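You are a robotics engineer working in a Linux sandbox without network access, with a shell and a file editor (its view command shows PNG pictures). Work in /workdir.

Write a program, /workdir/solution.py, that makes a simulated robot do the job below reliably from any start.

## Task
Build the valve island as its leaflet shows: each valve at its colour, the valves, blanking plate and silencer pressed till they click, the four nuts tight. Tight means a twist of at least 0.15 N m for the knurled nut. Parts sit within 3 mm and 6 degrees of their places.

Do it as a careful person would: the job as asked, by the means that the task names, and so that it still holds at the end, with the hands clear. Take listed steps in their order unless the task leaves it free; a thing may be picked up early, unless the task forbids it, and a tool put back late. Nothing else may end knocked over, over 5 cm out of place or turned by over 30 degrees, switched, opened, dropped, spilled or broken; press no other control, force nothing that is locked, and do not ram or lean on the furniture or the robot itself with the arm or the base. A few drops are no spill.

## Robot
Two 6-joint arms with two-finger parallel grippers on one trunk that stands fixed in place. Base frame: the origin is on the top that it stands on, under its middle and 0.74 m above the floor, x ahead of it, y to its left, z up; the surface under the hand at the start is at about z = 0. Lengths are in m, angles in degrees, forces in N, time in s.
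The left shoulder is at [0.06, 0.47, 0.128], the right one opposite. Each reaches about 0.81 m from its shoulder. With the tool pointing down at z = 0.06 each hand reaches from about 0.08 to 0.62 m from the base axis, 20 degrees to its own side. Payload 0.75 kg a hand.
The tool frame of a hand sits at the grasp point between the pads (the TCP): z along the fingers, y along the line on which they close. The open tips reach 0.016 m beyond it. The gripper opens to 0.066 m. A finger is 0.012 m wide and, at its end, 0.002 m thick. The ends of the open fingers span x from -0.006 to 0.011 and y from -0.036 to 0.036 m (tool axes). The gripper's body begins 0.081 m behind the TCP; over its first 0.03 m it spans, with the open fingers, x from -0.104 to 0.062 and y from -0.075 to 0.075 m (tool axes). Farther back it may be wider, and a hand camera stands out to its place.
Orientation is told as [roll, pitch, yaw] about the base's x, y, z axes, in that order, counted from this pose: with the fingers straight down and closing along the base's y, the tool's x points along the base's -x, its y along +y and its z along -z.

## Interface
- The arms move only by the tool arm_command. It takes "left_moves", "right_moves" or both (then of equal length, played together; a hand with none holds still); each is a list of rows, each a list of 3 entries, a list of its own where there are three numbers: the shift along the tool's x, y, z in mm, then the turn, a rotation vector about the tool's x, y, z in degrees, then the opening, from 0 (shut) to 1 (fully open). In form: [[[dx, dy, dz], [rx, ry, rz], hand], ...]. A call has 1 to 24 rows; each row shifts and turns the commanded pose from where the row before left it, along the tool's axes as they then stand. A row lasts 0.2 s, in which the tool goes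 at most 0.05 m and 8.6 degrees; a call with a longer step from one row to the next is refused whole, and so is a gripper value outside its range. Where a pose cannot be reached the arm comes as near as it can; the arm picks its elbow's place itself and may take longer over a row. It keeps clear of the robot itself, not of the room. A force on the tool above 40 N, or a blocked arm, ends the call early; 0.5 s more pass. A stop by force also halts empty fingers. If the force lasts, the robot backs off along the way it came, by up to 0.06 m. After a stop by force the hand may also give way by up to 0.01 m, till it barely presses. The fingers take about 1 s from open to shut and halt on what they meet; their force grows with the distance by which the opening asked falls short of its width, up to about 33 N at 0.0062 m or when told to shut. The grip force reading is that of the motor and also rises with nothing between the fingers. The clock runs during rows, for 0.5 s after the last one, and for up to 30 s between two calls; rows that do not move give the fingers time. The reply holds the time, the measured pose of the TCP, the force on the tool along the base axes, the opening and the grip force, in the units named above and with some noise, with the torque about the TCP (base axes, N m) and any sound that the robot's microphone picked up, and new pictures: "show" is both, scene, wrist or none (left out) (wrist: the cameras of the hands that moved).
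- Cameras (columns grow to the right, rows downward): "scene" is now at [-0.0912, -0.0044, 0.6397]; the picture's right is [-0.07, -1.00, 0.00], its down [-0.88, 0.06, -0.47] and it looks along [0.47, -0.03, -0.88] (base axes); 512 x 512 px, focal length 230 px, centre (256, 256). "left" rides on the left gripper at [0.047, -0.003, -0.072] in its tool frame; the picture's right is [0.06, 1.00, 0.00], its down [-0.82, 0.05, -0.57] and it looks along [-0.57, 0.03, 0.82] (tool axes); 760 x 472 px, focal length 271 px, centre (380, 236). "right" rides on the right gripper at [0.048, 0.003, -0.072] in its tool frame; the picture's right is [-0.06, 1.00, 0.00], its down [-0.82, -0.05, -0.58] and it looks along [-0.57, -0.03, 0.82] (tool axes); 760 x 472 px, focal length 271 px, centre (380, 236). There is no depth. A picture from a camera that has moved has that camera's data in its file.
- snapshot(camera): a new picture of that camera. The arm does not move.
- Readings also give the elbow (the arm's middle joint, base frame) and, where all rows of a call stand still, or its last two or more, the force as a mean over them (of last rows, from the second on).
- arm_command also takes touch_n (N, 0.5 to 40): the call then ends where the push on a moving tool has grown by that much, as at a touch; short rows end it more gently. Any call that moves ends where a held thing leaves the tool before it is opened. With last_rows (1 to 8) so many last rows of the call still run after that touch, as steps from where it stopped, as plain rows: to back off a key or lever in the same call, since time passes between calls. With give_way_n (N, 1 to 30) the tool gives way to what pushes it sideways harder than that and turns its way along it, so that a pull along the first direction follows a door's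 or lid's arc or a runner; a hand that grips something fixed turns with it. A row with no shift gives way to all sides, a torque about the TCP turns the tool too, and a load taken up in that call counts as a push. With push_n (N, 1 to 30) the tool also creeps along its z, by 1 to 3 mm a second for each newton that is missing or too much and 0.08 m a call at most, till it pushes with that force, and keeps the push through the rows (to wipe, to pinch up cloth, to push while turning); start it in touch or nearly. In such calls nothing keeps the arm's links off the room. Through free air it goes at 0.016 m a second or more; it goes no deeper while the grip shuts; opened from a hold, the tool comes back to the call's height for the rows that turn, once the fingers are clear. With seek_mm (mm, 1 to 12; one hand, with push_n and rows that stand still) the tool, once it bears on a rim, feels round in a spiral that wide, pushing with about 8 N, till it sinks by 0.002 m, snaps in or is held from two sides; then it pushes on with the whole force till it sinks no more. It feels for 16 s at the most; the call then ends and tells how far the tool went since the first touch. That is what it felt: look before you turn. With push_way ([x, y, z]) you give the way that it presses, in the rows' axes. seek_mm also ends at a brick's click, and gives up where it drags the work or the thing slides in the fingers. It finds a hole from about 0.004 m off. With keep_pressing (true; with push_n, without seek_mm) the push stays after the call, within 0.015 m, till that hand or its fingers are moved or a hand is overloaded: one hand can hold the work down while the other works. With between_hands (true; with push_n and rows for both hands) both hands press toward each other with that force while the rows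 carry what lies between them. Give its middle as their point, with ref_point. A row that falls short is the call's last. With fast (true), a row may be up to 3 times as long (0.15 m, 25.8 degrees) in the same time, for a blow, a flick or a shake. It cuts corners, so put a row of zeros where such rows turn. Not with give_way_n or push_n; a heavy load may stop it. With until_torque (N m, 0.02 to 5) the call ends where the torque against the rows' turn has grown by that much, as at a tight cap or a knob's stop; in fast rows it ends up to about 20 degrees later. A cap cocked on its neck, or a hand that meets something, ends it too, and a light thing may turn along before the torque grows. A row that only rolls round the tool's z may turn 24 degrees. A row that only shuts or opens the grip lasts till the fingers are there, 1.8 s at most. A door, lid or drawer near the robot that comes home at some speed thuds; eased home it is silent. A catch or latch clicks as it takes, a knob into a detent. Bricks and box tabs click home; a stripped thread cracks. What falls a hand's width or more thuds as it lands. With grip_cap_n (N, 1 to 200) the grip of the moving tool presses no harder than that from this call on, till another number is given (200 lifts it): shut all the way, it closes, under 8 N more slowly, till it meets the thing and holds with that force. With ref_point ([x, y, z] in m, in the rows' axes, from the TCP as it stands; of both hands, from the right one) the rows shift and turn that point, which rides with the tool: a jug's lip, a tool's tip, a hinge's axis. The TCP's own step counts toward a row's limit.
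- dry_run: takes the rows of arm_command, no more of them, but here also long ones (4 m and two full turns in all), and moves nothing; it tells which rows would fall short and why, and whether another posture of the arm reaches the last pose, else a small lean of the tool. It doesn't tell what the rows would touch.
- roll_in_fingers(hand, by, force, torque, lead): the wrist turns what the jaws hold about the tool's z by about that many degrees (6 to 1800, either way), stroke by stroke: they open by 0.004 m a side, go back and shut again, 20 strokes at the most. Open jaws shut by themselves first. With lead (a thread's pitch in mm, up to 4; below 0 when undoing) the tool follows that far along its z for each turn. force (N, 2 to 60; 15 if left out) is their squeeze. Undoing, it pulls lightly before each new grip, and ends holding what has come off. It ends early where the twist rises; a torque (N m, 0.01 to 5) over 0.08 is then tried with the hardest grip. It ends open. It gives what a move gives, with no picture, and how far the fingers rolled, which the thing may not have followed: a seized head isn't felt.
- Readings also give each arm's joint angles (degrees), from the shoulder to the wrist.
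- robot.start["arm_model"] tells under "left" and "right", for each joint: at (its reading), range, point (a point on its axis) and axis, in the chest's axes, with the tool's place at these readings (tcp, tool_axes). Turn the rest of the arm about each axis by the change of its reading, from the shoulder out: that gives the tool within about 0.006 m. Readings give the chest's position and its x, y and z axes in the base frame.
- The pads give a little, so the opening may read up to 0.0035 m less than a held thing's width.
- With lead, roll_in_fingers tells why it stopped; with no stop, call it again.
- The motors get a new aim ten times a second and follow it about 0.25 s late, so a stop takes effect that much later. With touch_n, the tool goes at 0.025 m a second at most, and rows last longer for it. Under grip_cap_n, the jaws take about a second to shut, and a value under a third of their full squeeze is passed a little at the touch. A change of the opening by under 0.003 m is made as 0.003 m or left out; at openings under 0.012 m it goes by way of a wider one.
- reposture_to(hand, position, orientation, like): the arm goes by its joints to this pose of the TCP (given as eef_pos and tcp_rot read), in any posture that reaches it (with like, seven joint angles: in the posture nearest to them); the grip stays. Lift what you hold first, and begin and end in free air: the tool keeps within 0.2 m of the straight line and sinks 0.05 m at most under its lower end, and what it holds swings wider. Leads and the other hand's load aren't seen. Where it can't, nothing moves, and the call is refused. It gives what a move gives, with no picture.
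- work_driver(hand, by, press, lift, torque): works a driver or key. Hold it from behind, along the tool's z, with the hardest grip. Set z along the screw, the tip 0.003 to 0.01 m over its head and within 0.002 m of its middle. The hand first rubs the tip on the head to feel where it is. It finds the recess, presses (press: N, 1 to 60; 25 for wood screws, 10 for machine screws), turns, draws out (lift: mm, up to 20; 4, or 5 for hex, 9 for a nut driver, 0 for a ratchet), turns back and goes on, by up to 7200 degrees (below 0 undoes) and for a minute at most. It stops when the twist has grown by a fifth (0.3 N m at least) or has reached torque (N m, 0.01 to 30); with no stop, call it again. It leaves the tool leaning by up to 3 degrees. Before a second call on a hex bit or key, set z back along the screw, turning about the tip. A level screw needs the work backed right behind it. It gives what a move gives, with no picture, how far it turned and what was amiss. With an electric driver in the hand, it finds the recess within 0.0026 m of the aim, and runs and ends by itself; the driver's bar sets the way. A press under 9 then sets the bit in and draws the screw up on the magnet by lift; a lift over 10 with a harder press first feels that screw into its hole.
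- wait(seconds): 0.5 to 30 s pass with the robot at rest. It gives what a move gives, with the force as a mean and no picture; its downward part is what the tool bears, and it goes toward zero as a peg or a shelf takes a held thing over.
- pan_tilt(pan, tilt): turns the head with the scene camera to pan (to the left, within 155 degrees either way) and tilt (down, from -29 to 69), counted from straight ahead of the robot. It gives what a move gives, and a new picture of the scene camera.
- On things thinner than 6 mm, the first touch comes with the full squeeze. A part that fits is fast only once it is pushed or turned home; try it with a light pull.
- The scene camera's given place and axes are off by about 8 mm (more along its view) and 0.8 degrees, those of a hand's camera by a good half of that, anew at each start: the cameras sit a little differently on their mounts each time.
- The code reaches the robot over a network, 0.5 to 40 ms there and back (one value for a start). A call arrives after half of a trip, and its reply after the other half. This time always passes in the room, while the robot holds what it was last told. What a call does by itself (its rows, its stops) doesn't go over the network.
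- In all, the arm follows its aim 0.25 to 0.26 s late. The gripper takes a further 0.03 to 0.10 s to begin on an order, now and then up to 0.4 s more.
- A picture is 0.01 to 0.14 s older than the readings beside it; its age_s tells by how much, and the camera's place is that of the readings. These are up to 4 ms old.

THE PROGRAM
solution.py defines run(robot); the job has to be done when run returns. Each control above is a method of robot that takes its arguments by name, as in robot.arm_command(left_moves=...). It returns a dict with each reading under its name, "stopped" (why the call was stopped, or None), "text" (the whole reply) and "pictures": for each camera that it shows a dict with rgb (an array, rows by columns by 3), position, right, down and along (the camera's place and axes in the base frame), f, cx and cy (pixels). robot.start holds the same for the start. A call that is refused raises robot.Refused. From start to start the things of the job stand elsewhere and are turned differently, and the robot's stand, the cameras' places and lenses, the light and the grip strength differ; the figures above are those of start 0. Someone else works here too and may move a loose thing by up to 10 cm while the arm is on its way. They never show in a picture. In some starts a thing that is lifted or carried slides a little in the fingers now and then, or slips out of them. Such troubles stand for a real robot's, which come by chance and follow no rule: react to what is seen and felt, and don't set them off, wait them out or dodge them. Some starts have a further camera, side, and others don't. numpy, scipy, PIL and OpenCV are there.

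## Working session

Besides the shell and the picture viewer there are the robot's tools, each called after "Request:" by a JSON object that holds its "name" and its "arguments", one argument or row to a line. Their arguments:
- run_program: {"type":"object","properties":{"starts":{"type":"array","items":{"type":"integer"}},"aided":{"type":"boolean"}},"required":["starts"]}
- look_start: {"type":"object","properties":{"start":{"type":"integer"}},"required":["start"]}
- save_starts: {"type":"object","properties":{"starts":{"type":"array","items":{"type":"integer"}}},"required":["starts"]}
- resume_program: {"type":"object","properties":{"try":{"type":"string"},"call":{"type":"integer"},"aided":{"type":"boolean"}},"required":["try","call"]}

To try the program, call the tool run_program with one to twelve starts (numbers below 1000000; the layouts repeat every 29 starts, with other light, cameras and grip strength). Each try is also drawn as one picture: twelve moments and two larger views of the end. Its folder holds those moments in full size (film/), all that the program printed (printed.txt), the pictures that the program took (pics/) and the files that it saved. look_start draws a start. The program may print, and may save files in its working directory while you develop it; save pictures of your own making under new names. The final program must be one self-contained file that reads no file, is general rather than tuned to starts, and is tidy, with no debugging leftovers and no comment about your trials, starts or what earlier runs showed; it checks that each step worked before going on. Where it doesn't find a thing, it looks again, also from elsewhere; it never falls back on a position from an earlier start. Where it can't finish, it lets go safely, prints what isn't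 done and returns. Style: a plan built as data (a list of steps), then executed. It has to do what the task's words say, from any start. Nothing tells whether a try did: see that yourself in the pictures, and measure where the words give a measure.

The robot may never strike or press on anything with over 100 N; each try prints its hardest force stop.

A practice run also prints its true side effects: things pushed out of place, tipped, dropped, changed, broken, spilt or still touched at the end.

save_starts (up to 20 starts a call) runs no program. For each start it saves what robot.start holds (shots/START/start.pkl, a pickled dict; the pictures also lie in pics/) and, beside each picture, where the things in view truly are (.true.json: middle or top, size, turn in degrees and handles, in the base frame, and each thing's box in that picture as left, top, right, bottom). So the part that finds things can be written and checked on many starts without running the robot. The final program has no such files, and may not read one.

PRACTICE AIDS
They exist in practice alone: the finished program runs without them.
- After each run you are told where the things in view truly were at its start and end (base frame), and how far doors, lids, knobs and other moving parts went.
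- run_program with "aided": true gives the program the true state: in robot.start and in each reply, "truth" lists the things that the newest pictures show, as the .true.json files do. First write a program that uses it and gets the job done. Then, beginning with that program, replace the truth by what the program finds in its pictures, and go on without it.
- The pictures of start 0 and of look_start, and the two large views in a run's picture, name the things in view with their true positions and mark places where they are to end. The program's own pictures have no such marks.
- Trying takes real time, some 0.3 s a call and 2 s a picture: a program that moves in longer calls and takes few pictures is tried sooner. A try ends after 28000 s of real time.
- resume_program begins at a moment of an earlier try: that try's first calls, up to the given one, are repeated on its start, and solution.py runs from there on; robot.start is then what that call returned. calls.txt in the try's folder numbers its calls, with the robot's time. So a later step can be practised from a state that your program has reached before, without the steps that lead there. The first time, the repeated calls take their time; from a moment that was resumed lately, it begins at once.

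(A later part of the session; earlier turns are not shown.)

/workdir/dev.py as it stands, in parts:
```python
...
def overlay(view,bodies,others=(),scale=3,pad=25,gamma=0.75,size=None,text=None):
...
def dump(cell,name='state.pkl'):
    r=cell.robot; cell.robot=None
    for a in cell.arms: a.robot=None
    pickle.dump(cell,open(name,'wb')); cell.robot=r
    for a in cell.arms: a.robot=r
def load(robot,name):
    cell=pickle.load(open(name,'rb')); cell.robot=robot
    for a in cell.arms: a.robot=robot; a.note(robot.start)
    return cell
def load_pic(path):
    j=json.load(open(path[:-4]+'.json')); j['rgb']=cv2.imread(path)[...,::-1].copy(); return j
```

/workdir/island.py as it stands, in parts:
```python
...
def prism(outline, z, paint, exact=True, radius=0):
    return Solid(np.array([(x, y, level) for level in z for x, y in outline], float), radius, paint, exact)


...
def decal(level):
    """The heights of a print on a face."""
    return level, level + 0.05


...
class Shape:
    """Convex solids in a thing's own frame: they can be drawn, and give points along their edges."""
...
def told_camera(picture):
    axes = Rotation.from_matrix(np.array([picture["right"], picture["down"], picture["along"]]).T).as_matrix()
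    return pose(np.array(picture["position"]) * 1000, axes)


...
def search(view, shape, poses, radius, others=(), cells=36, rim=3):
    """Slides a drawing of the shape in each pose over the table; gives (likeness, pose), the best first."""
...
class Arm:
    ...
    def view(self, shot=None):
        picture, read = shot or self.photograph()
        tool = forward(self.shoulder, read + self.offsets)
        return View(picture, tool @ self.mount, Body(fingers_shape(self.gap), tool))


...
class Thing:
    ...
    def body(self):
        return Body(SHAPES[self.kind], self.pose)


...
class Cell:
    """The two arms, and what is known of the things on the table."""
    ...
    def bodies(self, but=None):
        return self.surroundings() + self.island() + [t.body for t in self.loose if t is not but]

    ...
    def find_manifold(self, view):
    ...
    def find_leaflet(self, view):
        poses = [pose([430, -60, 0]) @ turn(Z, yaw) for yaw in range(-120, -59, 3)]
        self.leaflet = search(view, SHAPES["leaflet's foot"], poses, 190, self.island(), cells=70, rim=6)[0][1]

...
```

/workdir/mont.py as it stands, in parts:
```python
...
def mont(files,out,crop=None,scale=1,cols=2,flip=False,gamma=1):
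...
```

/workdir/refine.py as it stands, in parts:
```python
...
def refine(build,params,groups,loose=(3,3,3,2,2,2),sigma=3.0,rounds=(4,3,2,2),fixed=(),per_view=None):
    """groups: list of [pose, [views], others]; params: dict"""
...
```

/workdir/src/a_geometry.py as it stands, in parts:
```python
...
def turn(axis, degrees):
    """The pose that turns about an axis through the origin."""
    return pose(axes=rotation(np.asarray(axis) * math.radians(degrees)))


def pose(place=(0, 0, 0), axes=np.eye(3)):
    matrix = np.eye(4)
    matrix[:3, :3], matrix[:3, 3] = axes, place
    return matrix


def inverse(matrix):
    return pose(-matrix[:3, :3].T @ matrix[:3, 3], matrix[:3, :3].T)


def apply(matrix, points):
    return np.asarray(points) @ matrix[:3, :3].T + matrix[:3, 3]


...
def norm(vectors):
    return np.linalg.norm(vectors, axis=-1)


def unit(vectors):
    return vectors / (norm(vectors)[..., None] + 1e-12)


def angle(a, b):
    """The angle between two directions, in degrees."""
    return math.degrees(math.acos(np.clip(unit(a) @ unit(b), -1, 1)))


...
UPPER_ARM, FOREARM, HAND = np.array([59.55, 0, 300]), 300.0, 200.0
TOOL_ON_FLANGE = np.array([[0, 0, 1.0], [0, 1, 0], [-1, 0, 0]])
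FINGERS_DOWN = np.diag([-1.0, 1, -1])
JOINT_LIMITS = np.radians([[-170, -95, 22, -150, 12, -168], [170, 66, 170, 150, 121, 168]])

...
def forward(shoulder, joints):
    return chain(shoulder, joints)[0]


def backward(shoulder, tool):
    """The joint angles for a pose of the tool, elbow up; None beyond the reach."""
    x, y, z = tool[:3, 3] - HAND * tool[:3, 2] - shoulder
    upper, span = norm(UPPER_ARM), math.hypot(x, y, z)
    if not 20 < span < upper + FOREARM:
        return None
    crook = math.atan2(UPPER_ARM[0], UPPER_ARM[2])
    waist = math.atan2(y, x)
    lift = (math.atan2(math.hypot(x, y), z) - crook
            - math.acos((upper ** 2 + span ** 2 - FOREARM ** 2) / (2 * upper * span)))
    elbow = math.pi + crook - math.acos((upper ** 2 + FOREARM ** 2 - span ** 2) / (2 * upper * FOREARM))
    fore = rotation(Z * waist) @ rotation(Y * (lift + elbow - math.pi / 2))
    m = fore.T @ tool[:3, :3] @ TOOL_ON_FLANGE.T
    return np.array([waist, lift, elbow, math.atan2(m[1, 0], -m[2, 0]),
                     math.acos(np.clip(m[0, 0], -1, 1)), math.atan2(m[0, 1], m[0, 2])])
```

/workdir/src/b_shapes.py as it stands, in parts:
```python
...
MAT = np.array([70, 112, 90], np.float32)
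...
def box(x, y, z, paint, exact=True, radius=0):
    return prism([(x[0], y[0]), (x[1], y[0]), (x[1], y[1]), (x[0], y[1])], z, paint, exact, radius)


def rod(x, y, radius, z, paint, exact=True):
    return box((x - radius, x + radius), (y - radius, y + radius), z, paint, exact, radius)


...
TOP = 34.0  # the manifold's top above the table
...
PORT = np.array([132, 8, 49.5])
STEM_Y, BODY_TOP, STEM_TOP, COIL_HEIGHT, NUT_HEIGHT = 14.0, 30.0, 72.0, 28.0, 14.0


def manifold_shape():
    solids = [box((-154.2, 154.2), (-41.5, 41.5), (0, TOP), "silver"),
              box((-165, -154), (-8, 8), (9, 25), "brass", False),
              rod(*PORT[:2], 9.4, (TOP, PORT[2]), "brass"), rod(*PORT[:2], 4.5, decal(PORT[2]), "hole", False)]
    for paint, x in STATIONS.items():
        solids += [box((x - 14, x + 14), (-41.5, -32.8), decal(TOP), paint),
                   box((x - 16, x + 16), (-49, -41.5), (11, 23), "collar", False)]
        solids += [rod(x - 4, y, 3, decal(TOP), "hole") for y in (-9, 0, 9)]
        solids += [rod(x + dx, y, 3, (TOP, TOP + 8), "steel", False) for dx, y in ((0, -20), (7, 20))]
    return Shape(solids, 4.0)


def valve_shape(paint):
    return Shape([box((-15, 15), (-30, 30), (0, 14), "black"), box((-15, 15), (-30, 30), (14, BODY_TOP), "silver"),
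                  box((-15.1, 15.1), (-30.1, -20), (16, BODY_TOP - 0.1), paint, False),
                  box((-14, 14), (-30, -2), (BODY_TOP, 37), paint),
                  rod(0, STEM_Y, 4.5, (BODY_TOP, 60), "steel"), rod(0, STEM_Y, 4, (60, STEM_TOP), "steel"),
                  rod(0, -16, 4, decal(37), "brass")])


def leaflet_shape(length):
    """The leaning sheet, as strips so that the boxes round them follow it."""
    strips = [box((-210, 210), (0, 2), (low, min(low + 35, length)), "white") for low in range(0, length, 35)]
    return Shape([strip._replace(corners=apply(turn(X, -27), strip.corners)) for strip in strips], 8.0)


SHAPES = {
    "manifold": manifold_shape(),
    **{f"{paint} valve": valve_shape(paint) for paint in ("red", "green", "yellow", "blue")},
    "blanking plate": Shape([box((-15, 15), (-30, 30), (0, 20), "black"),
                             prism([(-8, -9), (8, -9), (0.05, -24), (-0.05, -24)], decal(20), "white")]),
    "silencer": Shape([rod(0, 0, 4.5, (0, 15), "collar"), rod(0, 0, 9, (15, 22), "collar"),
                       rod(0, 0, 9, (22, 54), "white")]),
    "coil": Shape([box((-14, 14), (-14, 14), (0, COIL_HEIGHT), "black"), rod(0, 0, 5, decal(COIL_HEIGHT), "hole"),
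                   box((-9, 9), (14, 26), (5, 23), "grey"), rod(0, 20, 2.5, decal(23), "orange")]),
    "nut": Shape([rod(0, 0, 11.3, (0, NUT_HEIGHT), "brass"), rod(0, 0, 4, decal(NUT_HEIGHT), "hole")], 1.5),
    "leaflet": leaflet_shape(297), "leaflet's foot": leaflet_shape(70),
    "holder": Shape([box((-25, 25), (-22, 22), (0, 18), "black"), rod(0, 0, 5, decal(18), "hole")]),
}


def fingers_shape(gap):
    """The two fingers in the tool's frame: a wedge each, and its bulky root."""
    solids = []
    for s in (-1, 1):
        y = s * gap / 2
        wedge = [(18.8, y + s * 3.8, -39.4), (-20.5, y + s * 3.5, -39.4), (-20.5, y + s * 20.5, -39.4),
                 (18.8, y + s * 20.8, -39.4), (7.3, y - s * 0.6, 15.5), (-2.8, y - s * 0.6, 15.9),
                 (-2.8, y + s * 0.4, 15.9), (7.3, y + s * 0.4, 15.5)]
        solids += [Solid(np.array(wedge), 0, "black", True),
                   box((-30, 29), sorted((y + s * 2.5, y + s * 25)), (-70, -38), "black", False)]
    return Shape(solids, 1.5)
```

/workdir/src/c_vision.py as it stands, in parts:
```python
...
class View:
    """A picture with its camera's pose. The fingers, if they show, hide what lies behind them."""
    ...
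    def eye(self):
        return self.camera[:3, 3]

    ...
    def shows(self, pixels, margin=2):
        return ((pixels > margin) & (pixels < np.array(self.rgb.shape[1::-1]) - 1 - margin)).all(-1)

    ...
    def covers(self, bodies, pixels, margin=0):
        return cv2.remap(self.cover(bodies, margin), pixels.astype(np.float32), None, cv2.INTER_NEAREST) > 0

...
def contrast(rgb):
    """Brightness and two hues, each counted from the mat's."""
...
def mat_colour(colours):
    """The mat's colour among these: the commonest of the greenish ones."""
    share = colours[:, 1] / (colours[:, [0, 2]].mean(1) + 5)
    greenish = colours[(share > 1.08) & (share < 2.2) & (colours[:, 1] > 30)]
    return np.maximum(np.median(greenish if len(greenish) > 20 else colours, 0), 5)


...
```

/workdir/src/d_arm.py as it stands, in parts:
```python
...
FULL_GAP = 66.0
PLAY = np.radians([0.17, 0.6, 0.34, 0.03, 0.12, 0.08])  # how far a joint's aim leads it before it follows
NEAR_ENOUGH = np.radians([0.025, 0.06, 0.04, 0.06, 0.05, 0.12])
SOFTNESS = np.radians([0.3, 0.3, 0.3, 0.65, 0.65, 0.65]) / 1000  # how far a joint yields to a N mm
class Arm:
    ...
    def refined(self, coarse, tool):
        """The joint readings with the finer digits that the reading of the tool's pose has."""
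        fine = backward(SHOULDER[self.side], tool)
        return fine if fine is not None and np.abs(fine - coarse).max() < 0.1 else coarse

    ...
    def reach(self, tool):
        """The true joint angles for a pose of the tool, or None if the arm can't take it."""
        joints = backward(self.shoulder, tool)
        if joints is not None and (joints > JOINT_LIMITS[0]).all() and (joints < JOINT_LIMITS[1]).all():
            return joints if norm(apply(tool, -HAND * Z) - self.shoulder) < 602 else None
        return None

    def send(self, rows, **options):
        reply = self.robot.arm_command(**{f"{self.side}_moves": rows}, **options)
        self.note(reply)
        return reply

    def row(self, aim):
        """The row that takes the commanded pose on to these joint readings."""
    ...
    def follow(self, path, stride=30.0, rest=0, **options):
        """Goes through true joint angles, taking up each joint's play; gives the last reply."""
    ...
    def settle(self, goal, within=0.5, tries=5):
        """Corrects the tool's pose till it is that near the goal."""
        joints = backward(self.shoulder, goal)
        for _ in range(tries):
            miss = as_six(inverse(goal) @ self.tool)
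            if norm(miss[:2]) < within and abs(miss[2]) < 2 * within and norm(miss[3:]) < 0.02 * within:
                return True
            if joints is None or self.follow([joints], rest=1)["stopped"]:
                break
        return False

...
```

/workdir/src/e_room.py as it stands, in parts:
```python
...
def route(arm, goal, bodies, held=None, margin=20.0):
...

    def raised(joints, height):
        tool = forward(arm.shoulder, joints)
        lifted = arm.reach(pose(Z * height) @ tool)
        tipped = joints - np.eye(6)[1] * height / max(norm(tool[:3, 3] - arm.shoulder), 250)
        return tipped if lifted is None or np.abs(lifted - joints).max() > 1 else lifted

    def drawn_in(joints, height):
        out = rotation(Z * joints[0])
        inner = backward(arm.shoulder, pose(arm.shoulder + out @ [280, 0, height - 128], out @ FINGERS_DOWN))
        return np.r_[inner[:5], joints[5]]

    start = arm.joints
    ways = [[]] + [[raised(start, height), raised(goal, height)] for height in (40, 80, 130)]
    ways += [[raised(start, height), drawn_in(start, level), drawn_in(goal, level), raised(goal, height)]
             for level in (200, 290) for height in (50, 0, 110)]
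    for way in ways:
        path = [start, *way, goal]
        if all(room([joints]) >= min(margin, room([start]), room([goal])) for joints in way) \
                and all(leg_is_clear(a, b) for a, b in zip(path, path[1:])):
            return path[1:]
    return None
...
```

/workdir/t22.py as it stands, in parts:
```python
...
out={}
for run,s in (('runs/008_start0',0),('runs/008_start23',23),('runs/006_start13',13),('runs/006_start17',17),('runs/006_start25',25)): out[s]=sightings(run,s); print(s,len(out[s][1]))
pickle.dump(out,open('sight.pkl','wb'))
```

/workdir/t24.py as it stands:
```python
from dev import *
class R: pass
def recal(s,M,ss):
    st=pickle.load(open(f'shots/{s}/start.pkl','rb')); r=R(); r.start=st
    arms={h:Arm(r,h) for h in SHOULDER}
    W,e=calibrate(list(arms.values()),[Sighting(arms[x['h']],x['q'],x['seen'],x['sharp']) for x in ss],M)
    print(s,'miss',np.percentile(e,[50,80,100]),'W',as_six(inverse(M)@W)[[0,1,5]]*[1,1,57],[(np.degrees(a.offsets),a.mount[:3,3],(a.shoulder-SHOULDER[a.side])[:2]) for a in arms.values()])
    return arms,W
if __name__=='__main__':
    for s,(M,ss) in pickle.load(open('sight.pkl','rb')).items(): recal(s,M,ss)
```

```bash
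cd /workdir && cat > t25.py <<'E'
from refine import *
from t24 import recal
M,ss=pickle.load(open('sight.pkl','rb'))[0]; arms,W=recal(0,M,ss)
G={}
for x,c,t,pic in pickle.load(open('runs/008_start0/close.pkl','rb')):
    a=arms['left' if x['centre'][1]>0 else 'right']; q=backward(SHOULDER[a.side],told_camera(pic)@inverse(a.told_mount))
    G.setdefault(x['name'],(x,[]))[1].append(a.view((pic,q)))
pickle.dump(G,open('closeviews.pkl','wb'))
def valve(paint):
    def b(w,l,zb,zt,band,cw,c0,c1,ch,sy,sr,sz,tr,tz,dy,dr):
        return Shape([box((-w,w),(-l,l),(0,zb),'black'),box((-w,w),(-l,l),(zb,zt),'silver'),box((-w-.1,w+.1),(-l-.1,band),(zb+1,zt-1),paint,False),box((-cw,cw),(c0,c1),(zt,ch),paint),rod(0,sy,sr,(zt,sz),'steel'),rod(0,sy,tr,(sz,tz),'steel'),rod(0,dy,dr,decal(ch),'brass')],1.5)
    return b
PV=dict(w=15,l=30,zb=11,zt=30,band=-19,cw=14,c0=-30,c1=-2,ch=38,sy=14,sr=4.5,sz=60,tr=4,tz=72,dy=-16,dr=3.5)
def coil(w,h,hr,pw,pl,p0,p1,oy,orr): return Shape([box((-w,w),(-w,w),(0,h),'black'),rod(0,0,hr,decal(h),'hole'),box((-pw,pw),(w,pl),(p0,p1),'grey'),rod(0,oy,orr,decal(p1),'orange')],1.5)
def plate(w,l,h,aw,a0,a1): return Shape([box((-w,w),(-l,l),(0,h),'black'),prism([(-aw,a0),(aw,a0),(.05,a1),(-.05,a1)],decal(h),'white')],1.5)
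def nut(r,h,hr): return Shape([rod(0,0,r,(0,h),'brass'),rod(0,0,hr,decal(h),'hole')],1.0)
def holder(w,l,h,hr): return Shape([box((-w,w),(-l,l),(0,h),'black'),rod(0,0,hr,decal(h),'hole')])
jobs={'knurled nut':(nut,dict(r=11.3,h=14,hr=4)),'green valve':(valve('green'),PV),'blue valve':(valve('blue'),PV),'solenoid coil':(coil,dict(w=14,h=28,hr=5,pw=8,pl=26,p0=5,p1=23,oy=20,orr=2.5)),'blanking plate':(plate,dict(w=15,l=30,h=20,aw=8,a0=-12,a1=-25)),'silencer holder':(holder,dict(w=25,l=22,h=18,hr=5))}
ims=[]
for name,(b,P) in jobs.items():
    x,V=G[name]; S=b(**P); c=np.array(x['centre'])*[1000,1000,0]
    rests=[np.eye(4)] if x['tilt']<45 else [pose([0,0,15])@turn(Y,s*90)@pose([0,0,-36]) for s in (1,-1)]
    r=search(V[0],S,[pose(c)@turn(Z,a)@R for a in range(0,360,10) for R in rests],25)
    f=fit(V[0],[Body(S,r[0][1])],[5,5,.3,.3,.3,8]); g=[[f.pose,V,[]]]
    print(name,'%.2f %.2f'%(r[0][0],f.quality)); P=refine(b,P,g,rounds=(6,5,4,3,2,2),per_view=0.7); S=b(**P); print('   pose',g[0][0][:3,3],g[0][0][2,:3])
    fs=[fit(v,[Body(S,g[0][0])],[3,3,3,.3,.3,3],ranges=(4,3,2)) for v in V]
    print('   views',*[(f.pose[:3,3]-g[0][0][:3,3]).round(1) for f in fs])
    ims+=[overlay(v,[Body(S,f.pose)],size=(300,250),pad=8,text='%.2f'%f.quality) for v,f in list(zip(V,fs))[:5]]
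mont(ims,'v/a.png',cols=5)
E
python t25.py | tail -n +2
```

```text
knurled nut 0.74 0.85
quality [0.62 0.63 0.71] r=11.50(0.05) h=14.05(0.16) hr=3.90(0.07)
   pose [400.64 124.37  -0.49] [0.02 0.01 1.  ]
   views [0.  0.  0.1] [-0.4  0.1 -0.4] [0.9 0.3 0.6] [ 1.5 -1.8 -0.9] [-0.1 -0.1  0.5] [-0.4 -0.1 -0.2]
green valve 0.78 0.33
quality [0.49 0.5  0.56] w=14.71(0.06) l=29.98(0.11) zb=11.53(0.07) zt=31.90(0.11) band=-19.00(3.00) cw=14.60(0.11) c0=-28.41(0.21) c1=-1.13(0.20) ch=40.42(0.14) sy=14.21(0.14) sr=3.72(0.10) sz=59.60(0.37) tr=2.80(0.12) tz=70.33(0.26) dy=-16.10(0.31) dr=3.84(0.22)
   pose [243.23 146.18  14.44] [1.   0.   0.01]
   views [0.4 0.2 1. ] [-0.3 -0.3  0.2] [-0.4  0.   0.1] [-0.5  0.5 -0.4] [ 0.2 -0.4 -0.9] [ 0.7 -0.4  0.2]
blue valve 0.82 0.43
quality [0.18 0.39 0.67] w=15.38(0.07) l=30.17(0.10) zb=11.41(0.08) zt=30.64(0.13) band=-19.00(3.00) cw=15.58(0.08) c0=-30.26(0.14) c1=-1.16(0.10) ch=39.54(0.15) sy=13.86(0.11) sr=4.54(0.07) sz=60.37(0.53) tr=3.97(0.09) tz=71.60(0.25) dy=-16.53(0.31) dr=2.98(0.21)
   pose [333.32 168.23   0.07] [-0.  0.  1.]
   views [ 0.1 -0.2 -0.8] [0.8 0.8 0.7] [-0.5 -0.3  0.4] [-0.3 -1.3  0.2] [ 0.2  0.5 -0.4] [-0.4 -0.  -0.5]
solenoid coil 0.84 0.73
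quality [0.69 0.7  0.72] w=13.75(0.04) h=27.59(0.11) hr=4.83(0.08) pw=8.41(0.10) pl=25.89(0.21) p0=5.06(0.42) p1=24.17(0.15) oy=19.41(0.34) orr=2.42(0.21)
   pose [ 266.83 -209.01    0.86] [ 0. -0.  1.]
   views [0.3 0.1 0.2] [0.1 0.3 0.3] [ 0.2 -0.3 -0.2] [ 0.1 -0.3  0.4] [-0.2 -0.1 -0.2] [-0.2  0.4  0.2]
blanking plate 0.81 0.29
quality [0.41 0.49 0.6 ] w=14.62(0.06) l=29.93(0.10) h=18.50(0.09) aw=8.51(0.27) a0=-11.83(0.13) a1=-25.50(0.44)
   pose [ 326.98 -338.56    1.07] [-0.  0.  1.]
   views [-0.5 -0.  -0.4] [1.1 2.  1.4] [ 0.7 -0.2  0.7] [ 0.4  0.3 -0. ] [-0.5 -0.5  0.5] [ 0.2  0.5 -0.3]
silencer holder 0.86 0.52
quality [0.43 0.51 0.64] w=24.88(0.08) l=22.63(0.12) h=17.35(0.09) hr=4.56(0.16)
   pose [ 388.44 -405.72    1.26] [-0.  0.  1.]
   views [0.5 0.1 1.1] [-0.1  1.7 -0.7] [ 0.6 -0.2 -0.5] [-0.4 -0.4 -0.2] [-2.1 -0.  -0.2] [ 0.3  0.5 -1.1]
```

View /workdir/v/a.png

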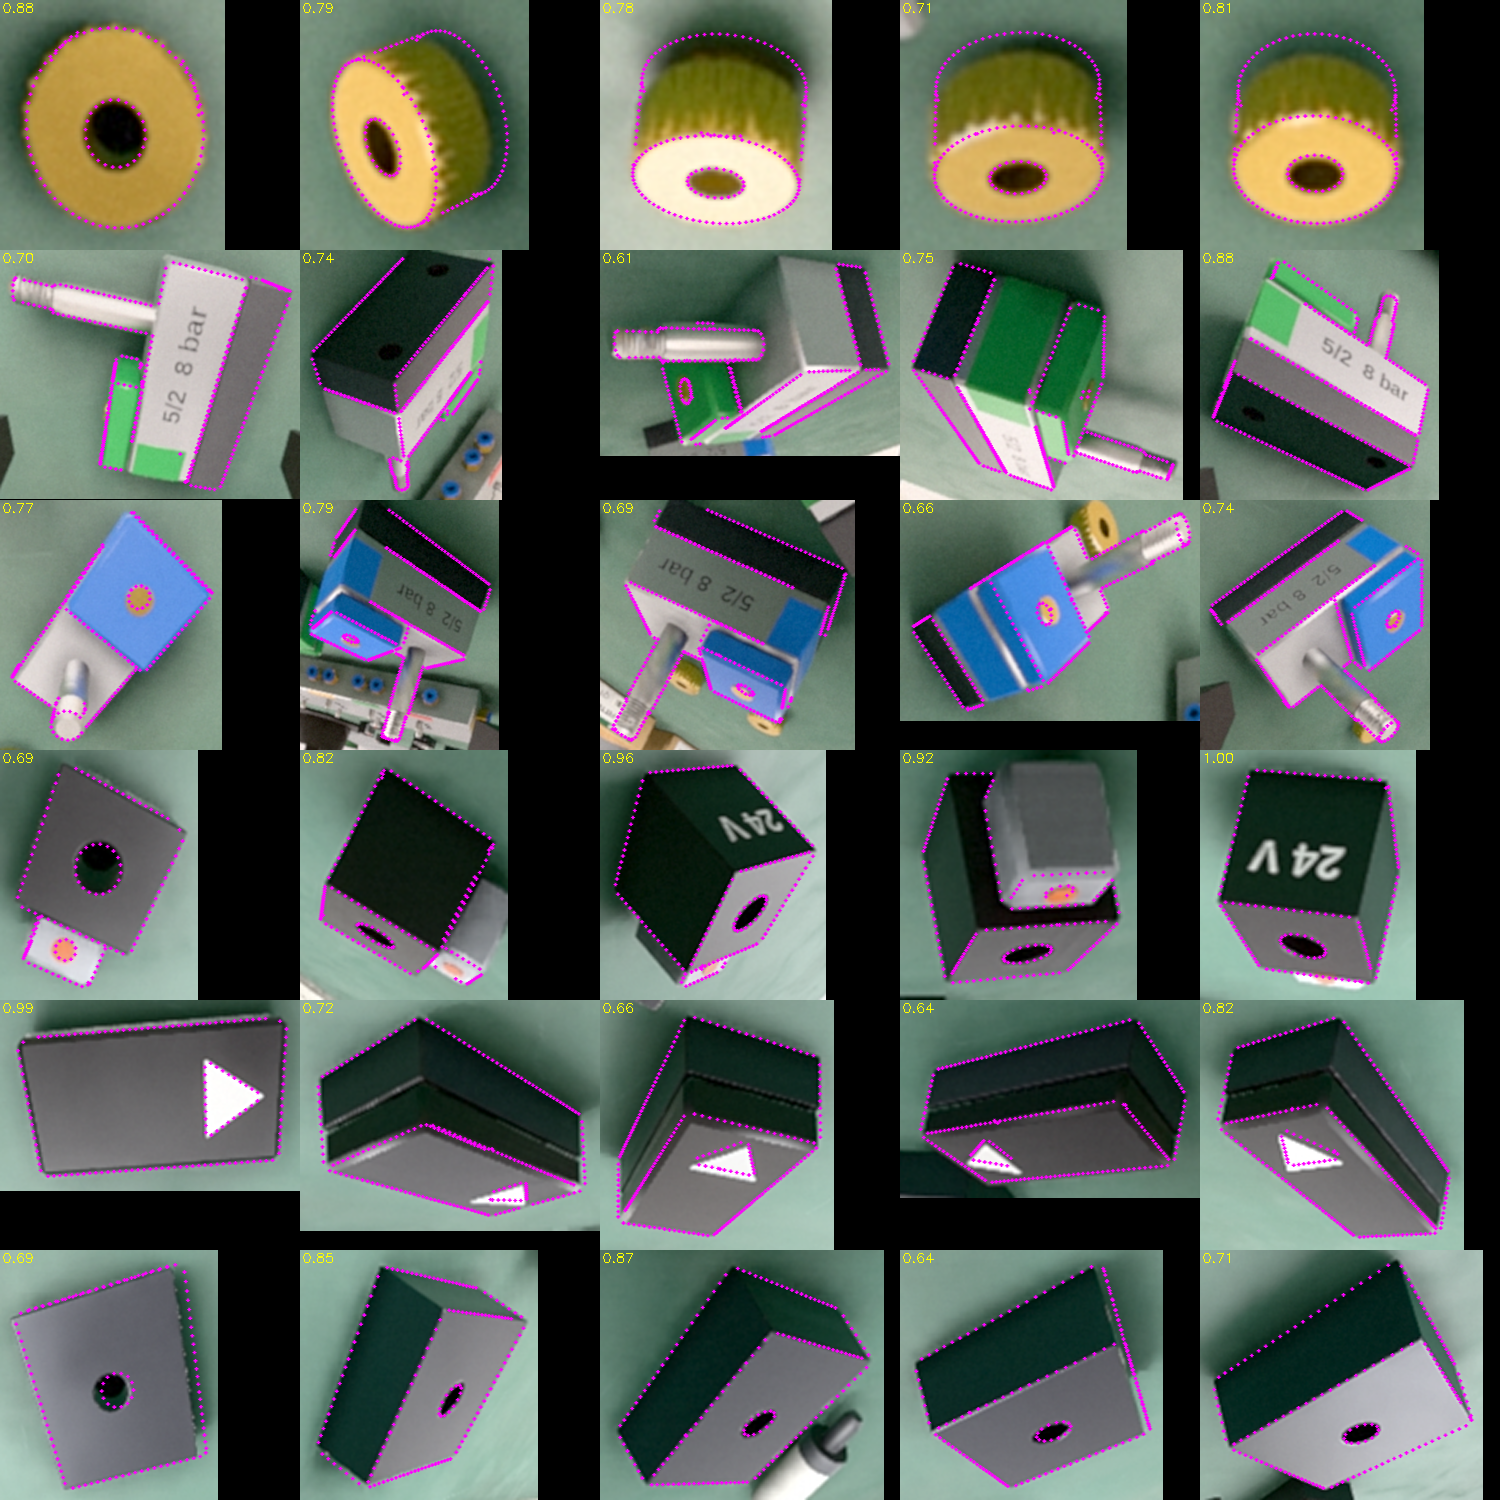

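```bash
cd /workdir && python - <<'E'
s=open('src/a_geometry.py').read()
a=s.index("def backward(")
s=s[:a]+'''def backward(shoulder, tools):
    """The joint angles, elbow up, for one pose of the tool or an array of them; nan beyond the reach."""
    wrist = tools[..., :3, 3] - HAND * tools[..., :3, 2] - shoulder
    upper, span = norm(UPPER_ARM), norm(wrist)
    span = np.where((span > 20) & (span < upper + FOREARM), span, np.nan)
    crook = math.atan2(UPPER_ARM[0], UPPER_ARM[2])
    waist = np.arctan2(wrist[..., 1], wrist[..., 0])
    lift = (np.arctan2(norm(wrist[..., :2]), wrist[..., 2]) - crook
            - np.arccos((upper ** 2 + span ** 2 - FOREARM ** 2) / (2 * upper * span)))
    elbow = math.pi + crook - np.arccos((upper ** 2 + FOREARM ** 2 - span ** 2) / (2 * upper * FOREARM))
    pitch = lift + elbow - math.pi / 2
    ahead = np.stack([np.cos(waist) * np.cos(pitch), np.sin(waist) * np.cos(pitch), -np.sin(pitch)], -1)
    left = np.stack([-np.sin(waist), np.cos(waist), 0 * waist], -1)
    m = np.stack([ahead, left, np.cross(ahead, left)], -2) @ tools[..., :3, :3] @ TOOL_ON_FLANGE.T
    return np.stack([waist, lift, elbow, np.arctan2(m[..., 1, 0], -m[..., 2, 0]),
                     np.arccos(np.clip(m[..., 0, 0], -1, 1)), np.arctan2(m[..., 0, 1], m[..., 0, 2])], -1)


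def slack(joints):
    """How far the joint that is nearest to its limit is from it, in degrees; below zero where it can't be."""
    room = np.minimum(joints - JOINT_LIMITS[0], JOINT_LIMITS[1] - joints).min(-1)
    return np.degrees(np.nan_to_num(room, nan=-1))


'''
s=s.replace("[[-170, -95, 22, -150, 12, -168], [170, 66, 170, 150, 121, 168]]","[[-165, -95, 22, -150, 12, -170], [165, 67, 170, 150, 123, 170]]")
open('src/a_geometry.py','w').write(s)

s=open('src/b_shapes.py').read()
a=s.index("STEM_Y, BODY_TOP");b=s.index("def manifold_shape")
s=s[:a]+'''PIN_HEIGHT, STEM_Y, BODY_TOP, STEM_TOP, COIL_HEIGHT = 8.0, 14.0, 32.0, 72.0, 28.0
VALVES = [f"{paint} valve" for paint in ("red", "green", "yellow", "blue")]


'''+s[b:]
s=s.replace("(TOP, TOP + 8)","(TOP, TOP + PIN_HEIGHT)")
a=s.index("def valve_shape");b=s.index("def leaflet_shape")
s=s[:a]+'''def valve_shape(paint):
    return Shape([box((-15, 15), (-30, 30), (0, 11.6), "black"), box((-15, 15), (-30, 30), (11.6, 31.6), "silver"),
                  box((-15.1, 15.1), (-30.1, -19.5), (13, 30.5), paint, False),
                  box((-14.7, 14.7), (-29.6, -1.3), (31.6, 39.7), paint), rod(0, -16, 3.3, decal(40.3), "brass"),
                  rod(0, STEM_Y, 4.3, (31.6, 60), "steel"), rod(0, STEM_Y, 3.6, (60, STEM_TOP - 0.5), "steel")], 1.5)


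'''+s[b:]
a=s.index("SHAPES = {");b=s.index("def fingers_shape")
s=s[:a]+'''SHAPES = {
    "manifold": manifold_shape(),
    **{kind: valve_shape(kind.split()[0]) for kind in VALVES},
    "blanking plate": Shape([box((-14.8, 14.8), (-29.9, 29.9), (0, 19.3), "black"),
                             prism([(-8.5, -12), (8.5, -12), (0.05, -25.5), (-0.05, -25.5)], decal(20), "white")], 1.5),
    "silencer": Shape([rod(0, 0, 4.5, (0, 15), "collar"), rod(0, 0, 9, (15, 22), "collar"),
                       rod(0, 0, 9, (22, 54), "white")], 1.5),
    "coil": Shape([box((-13.9, 13.9), (-13.9, 13.9), (0, COIL_HEIGHT), "black"),
                   rod(0, 0, 4.9, decal(COIL_HEIGHT), "hole"), rod(0, 0, 4.9, decal(-0.05), "hole"),
                   box((-8.5, 8.5), (13.9, 25.8), (5, 24.3), "grey"), rod(0, 19.6, 2.5, decal(24.5), "orange")], 1.5),
    "nut": Shape([rod(0, 0, 11.4, (3, 14), "brass"), rod(0, 0, 8, (0, 3), "brass", False),
                  rod(0, 0, 3.9, decal(14), "hole"), rod(0, 0, 3.9, decal(-0.05), "hole")], 1.0),
    "holder": Shape([box((-25, 25), (-22.4, 22.4), (0, 18), "black"), rod(0, 0, 4.6, decal(18), "hole")]),
    "leaflet": leaflet_shape(297), "leaflet's foot": leaflet_shape(70),
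}
ROUND = ("nut", "silencer")
# For each kind of loose thing, the directions in its own frame that may point up: the usual ones, the others.
UPS = {
    **{kind: ([Z, X, -X], [Y, -Y, np.array([0, 35, -40])]) for kind in VALVES},
    "blanking plate": ([Z], [-Z, X, -X, Y, -Y]), "coil": ([Z], [-Z, X, -X, Y]),
    "silencer": ([Y], [-Z]), "nut": ([Z], [-Z, Y]), "holder": ([Z], []),
}


def resting(kind, up):
    """The pose in which the thing lies on the table with that side up and its middle over the origin."""
    shape, axis = SHAPES[kind], np.cross(up, Z)
    turned = turn(unit(axis) if norm(axis) > 1e-6 else X, angle(up, Z))
    middle = apply(turned, shape.middle)
    return pose([-middle[0], -middle[1], -apply(turned, shape.corners)[:, 2].min()]) @ turned


'''+s[b:]
open('src/b_shapes.py','w').write(s)

s=open('src/c_vision.py').read()
s=s.rstrip('\n')+'''


def patches(view, known, reach):
    """The middles and areas of the patches on the table that show neither the mat nor a known body."""
    grid = np.stack([*np.meshgrid(np.arange(-40, 640, 2.0), np.arange(-660, 660, 2.0)), np.full((660, 340), 10.0)], -1)
    pixels = view.pixels(grid)
    margin = round(5 * view.f / view.eye[2])
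    usable = (view.shows(pixels) & (norm(grid - view.eye) < reach) & ((grid - view.eye) @ view.camera[:3, 2] > 10)
              & ~view.covers(list(known) + view.hiding, pixels, margin))
    if usable.sum() < 500:
        return []
    colours = np.clip(view.colours(pixels, 0.7), 0, 255)
    filled = np.where(usable[..., None], colours, mat_colour(colours[usable]))
    around = cv2.medianBlur(filled.astype(np.uint8), 75) + np.float32(1)
    odd = norm(contrast(filled * MAT / around) * [0.45, 1, 1]) > 0.24
    odd = cv2.morphologyEx((odd & usable).astype(np.uint8), cv2.MORPH_CLOSE, np.ones((3, 3)))
    _, _, stats, middles = cv2.connectedComponentsWithStats(cv2.morphologyEx(odd, cv2.MORPH_OPEN, np.ones((3, 3))))
    found = [(np.r_[grid[0, 0, :2] + 2 * middle, 0], 4 * area) for middle, area in zip(middles[1:], stats[1:, 4])]
    return sorted([patch for patch in found if 150 < patch[1] < 15000], key=lambda patch: -patch[1])


Match = namedtuple("Match", "likeness kind pose")


def recognise(view, place, kinds, others, unusual=False, radius=28):
    """The kind and the resting pose that are most like what the picture shows near the place."""
    rough = []
    for kind in kinds:
        for up in UPS[kind][0] + UPS[kind][1] * unusual:
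            yaws = [0] if kind in ROUND and abs(up[2]) == 1 else range(0, 360, 30)
            poses = [pose(place) @ turn(Z, yaw) @ resting(kind, up) for yaw in yaws]
            rough += [Match(likeness, kind, where)
                      for likeness, where in search(view, SHAPES[kind], poses, radius, others, cells=22)[:2]]
    fine = []
    for _, kind, where in sorted(rough, key=lambda match: -match.likeness)[:5]:
        about = pose(apply(where, SHAPES[kind].middle))
        poses = [about @ turn(Z, yaw) @ inverse(about) @ where for yaw in range(-15, 16, 5)]
        likeness, where = search(view, SHAPES[kind], poses, 8, others, cells=44, rim=5)[0]
        fine.append(Match(likeness, kind, where))
    return max(fine, key=lambda match: match.likeness)


'''
open('src/c_vision.py','w').write(s)

s=open('src/d_arm.py').read()
s=s.replace("return fine if fine is not None and np.abs","return fine if np.abs")
a=s.index("        joints = backward(self.shoulder, tool)\n");b=s.index("    def send(")
s=s[:a]+'''        joints = backward(self.shoulder, tool)
        return joints if slack(joints) > 0 else None

    def raised(self, joints, height):
        """These joint angles with the tool higher: straight up if it can be, else by the shoulder alone."""
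        tool = forward(self.shoulder, joints)
        lifted = self.reach(pose(Z * height) @ tool)
        tipped = joints - np.eye(6)[1] * height / max(norm(tool[:3, 3] - self.shoulder), 250)
        return tipped if lifted is None or np.abs(lifted - joints).max() > 1 else lifted

'''+s[b:]
s=s.replace("if joints is None or self.follow([joints]","if np.isnan(joints).any() or self.follow([joints]")
s=s.replace("[0.17, 0.6, 0.34, 0.03, 0.12, 0.08]","[0.1, 0.55, 0.27, 0.08, 0.13, 0.08]").replace("[0.025, 0.06, 0.04, 0.06, 0.05, 0.12]","[0.04, 0.1, 0.07, 0.1, 0.1, 0.2]")
open('src/d_arm.py','w').write(s)
s=open('src/e_room.py').read()
a=s.index("    def raised(");b=s.index("    def drawn_in(")
s=s[:a]+s[b:]
s=s.replace("[raised(","[arm.raised(").replace(", raised(",", arm.raised(")
open('src/e_room.py','w').write(s)
E
sh build.sh
cat > t26.py <<'E'
from dev import *
ims=[]
for run,s in (('006_start13',13),('006_start17',17),('006_start25',25),('008_start0',0),('008_start23',23)):
    pic=load_pic(sorted(glob.glob(f'runs/{run}/pics/*scene.png'))[1]); v=View(pic,told_camera(pic)); t=time.time()
    c=Cell.__new__(Cell); c.mounted=[];c.loose=[];c.manifold=None;c.leaflet=np.eye(4); c.find_manifold(v); c.find_leaflet(v)
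    known=c.bodies(); P=patches(v,known,1100); im=cv2.resize(v.rgb[130:400,:,::-1],None,fx=1.5,fy=1.5); out=[]
    for p,a in P:
        m=recognise(v,p,list(UPS),known); out.append(f'{m.kind[:6]}:{m.likeness:.2f}/{a}')
        cv2.putText(im,f'{m.kind[:3]}{m.likeness*100:.0f}',tuple(((v.pixels(p)-[0,130])*1.5).astype(int)+[4,-6]),0,0.4,(255,0,255) if m.likeness>.6 else (0,255,255))
    print(run,'%.1fs'%(time.time()-t),*out); ims.append(im)
mont(ims,'v/a.png',cols=2)
E
python t26.py
```

```text
006_start13 12.2s yellow:0.84/4440 blue v:0.79/4200 green :0.81/3896 red va:0.86/3780 silenc:0.64/3356 holder:0.92/3052 silenc:0.68/2572 blanki:0.88/2472 holder:0.69/2440 coil:0.90/2100 coil:0.88/1952 coil:0.87/1756 coil:0.85/1580 blanki:0.79/1472 silenc:0.86/1112 nut:0.81/840 nut:0.84/812 nut:0.80/772 coil:0.70/268
006_start17 13.7s blue v:0.68/13976 yellow:0.88/5612 red va:0.92/4732 blue v:0.88/3736 green :0.86/3548 holder:0.91/3064 holder:0.78/3036 blanki:0.56/2984 blanki:0.86/2204 coil:0.83/1676 silenc:0.55/1608 coil:0.87/1412 coil:0.90/1352 coil:0.88/1328 silenc:0.66/1216 silenc:0.63/1160 nut:0.84/1120 nut:0.86/1100 silenc:0.92/1028 nut:0.88/812 nut:0.91/800 blanki:0.43/744 blanki:0.49/164
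006_start25 12.1s green :0.44/9260 yellow:0.81/4932 green :0.85/4088 blue v:0.77/3896 red va:0.92/3716 silenc:0.64/3644 holder:0.92/3248 coil:0.73/3188 blanki:0.92/2676 silenc:0.69/2552 coil:0.90/2420 coil:0.89/1780 coil:0.88/1620 coil:0.86/1596 coil:0.07/1316 silenc:0.76/1136 nut:0.77/852 nut:0.74/828 nut:0.78/804 nut:0.83/720
008_start0 11.1s yellow:0.90/4444 blue v:0.87/4196 red va:0.89/4008 silenc:0.66/3412 green :0.81/3308 holder:0.90/3060 silenc:0.69/2556 blanki:0.90/2516 coil:0.76/2240 coil:0.87/2032 coil:0.90/1832 coil:0.91/1692 coil:0.90/1412 silenc:0.82/1108 nut:0.79/876 nut:0.81/812 nut:0.85/800 nut:0.79/796
008_start23 12.7s silenc:0.59/9356 silenc:0.70/4712 red va:0.88/4444 green :0.73/3724 silenc:0.66/3608 holder:0.87/3284 blanki:0.87/2928 coil:0.80/2536 coil:0.88/1824 coil:0.69/1752 coil:0.83/1700 coil:0.87/1604 coil:0.87/1368 nut:0.87/1172 silenc:0.89/1168 coil:0.05/1136 nut:0.82/1128 nut:0.85/1040 nut:0.88/916 silenc:0.64/324 silenc:0.29/248
```

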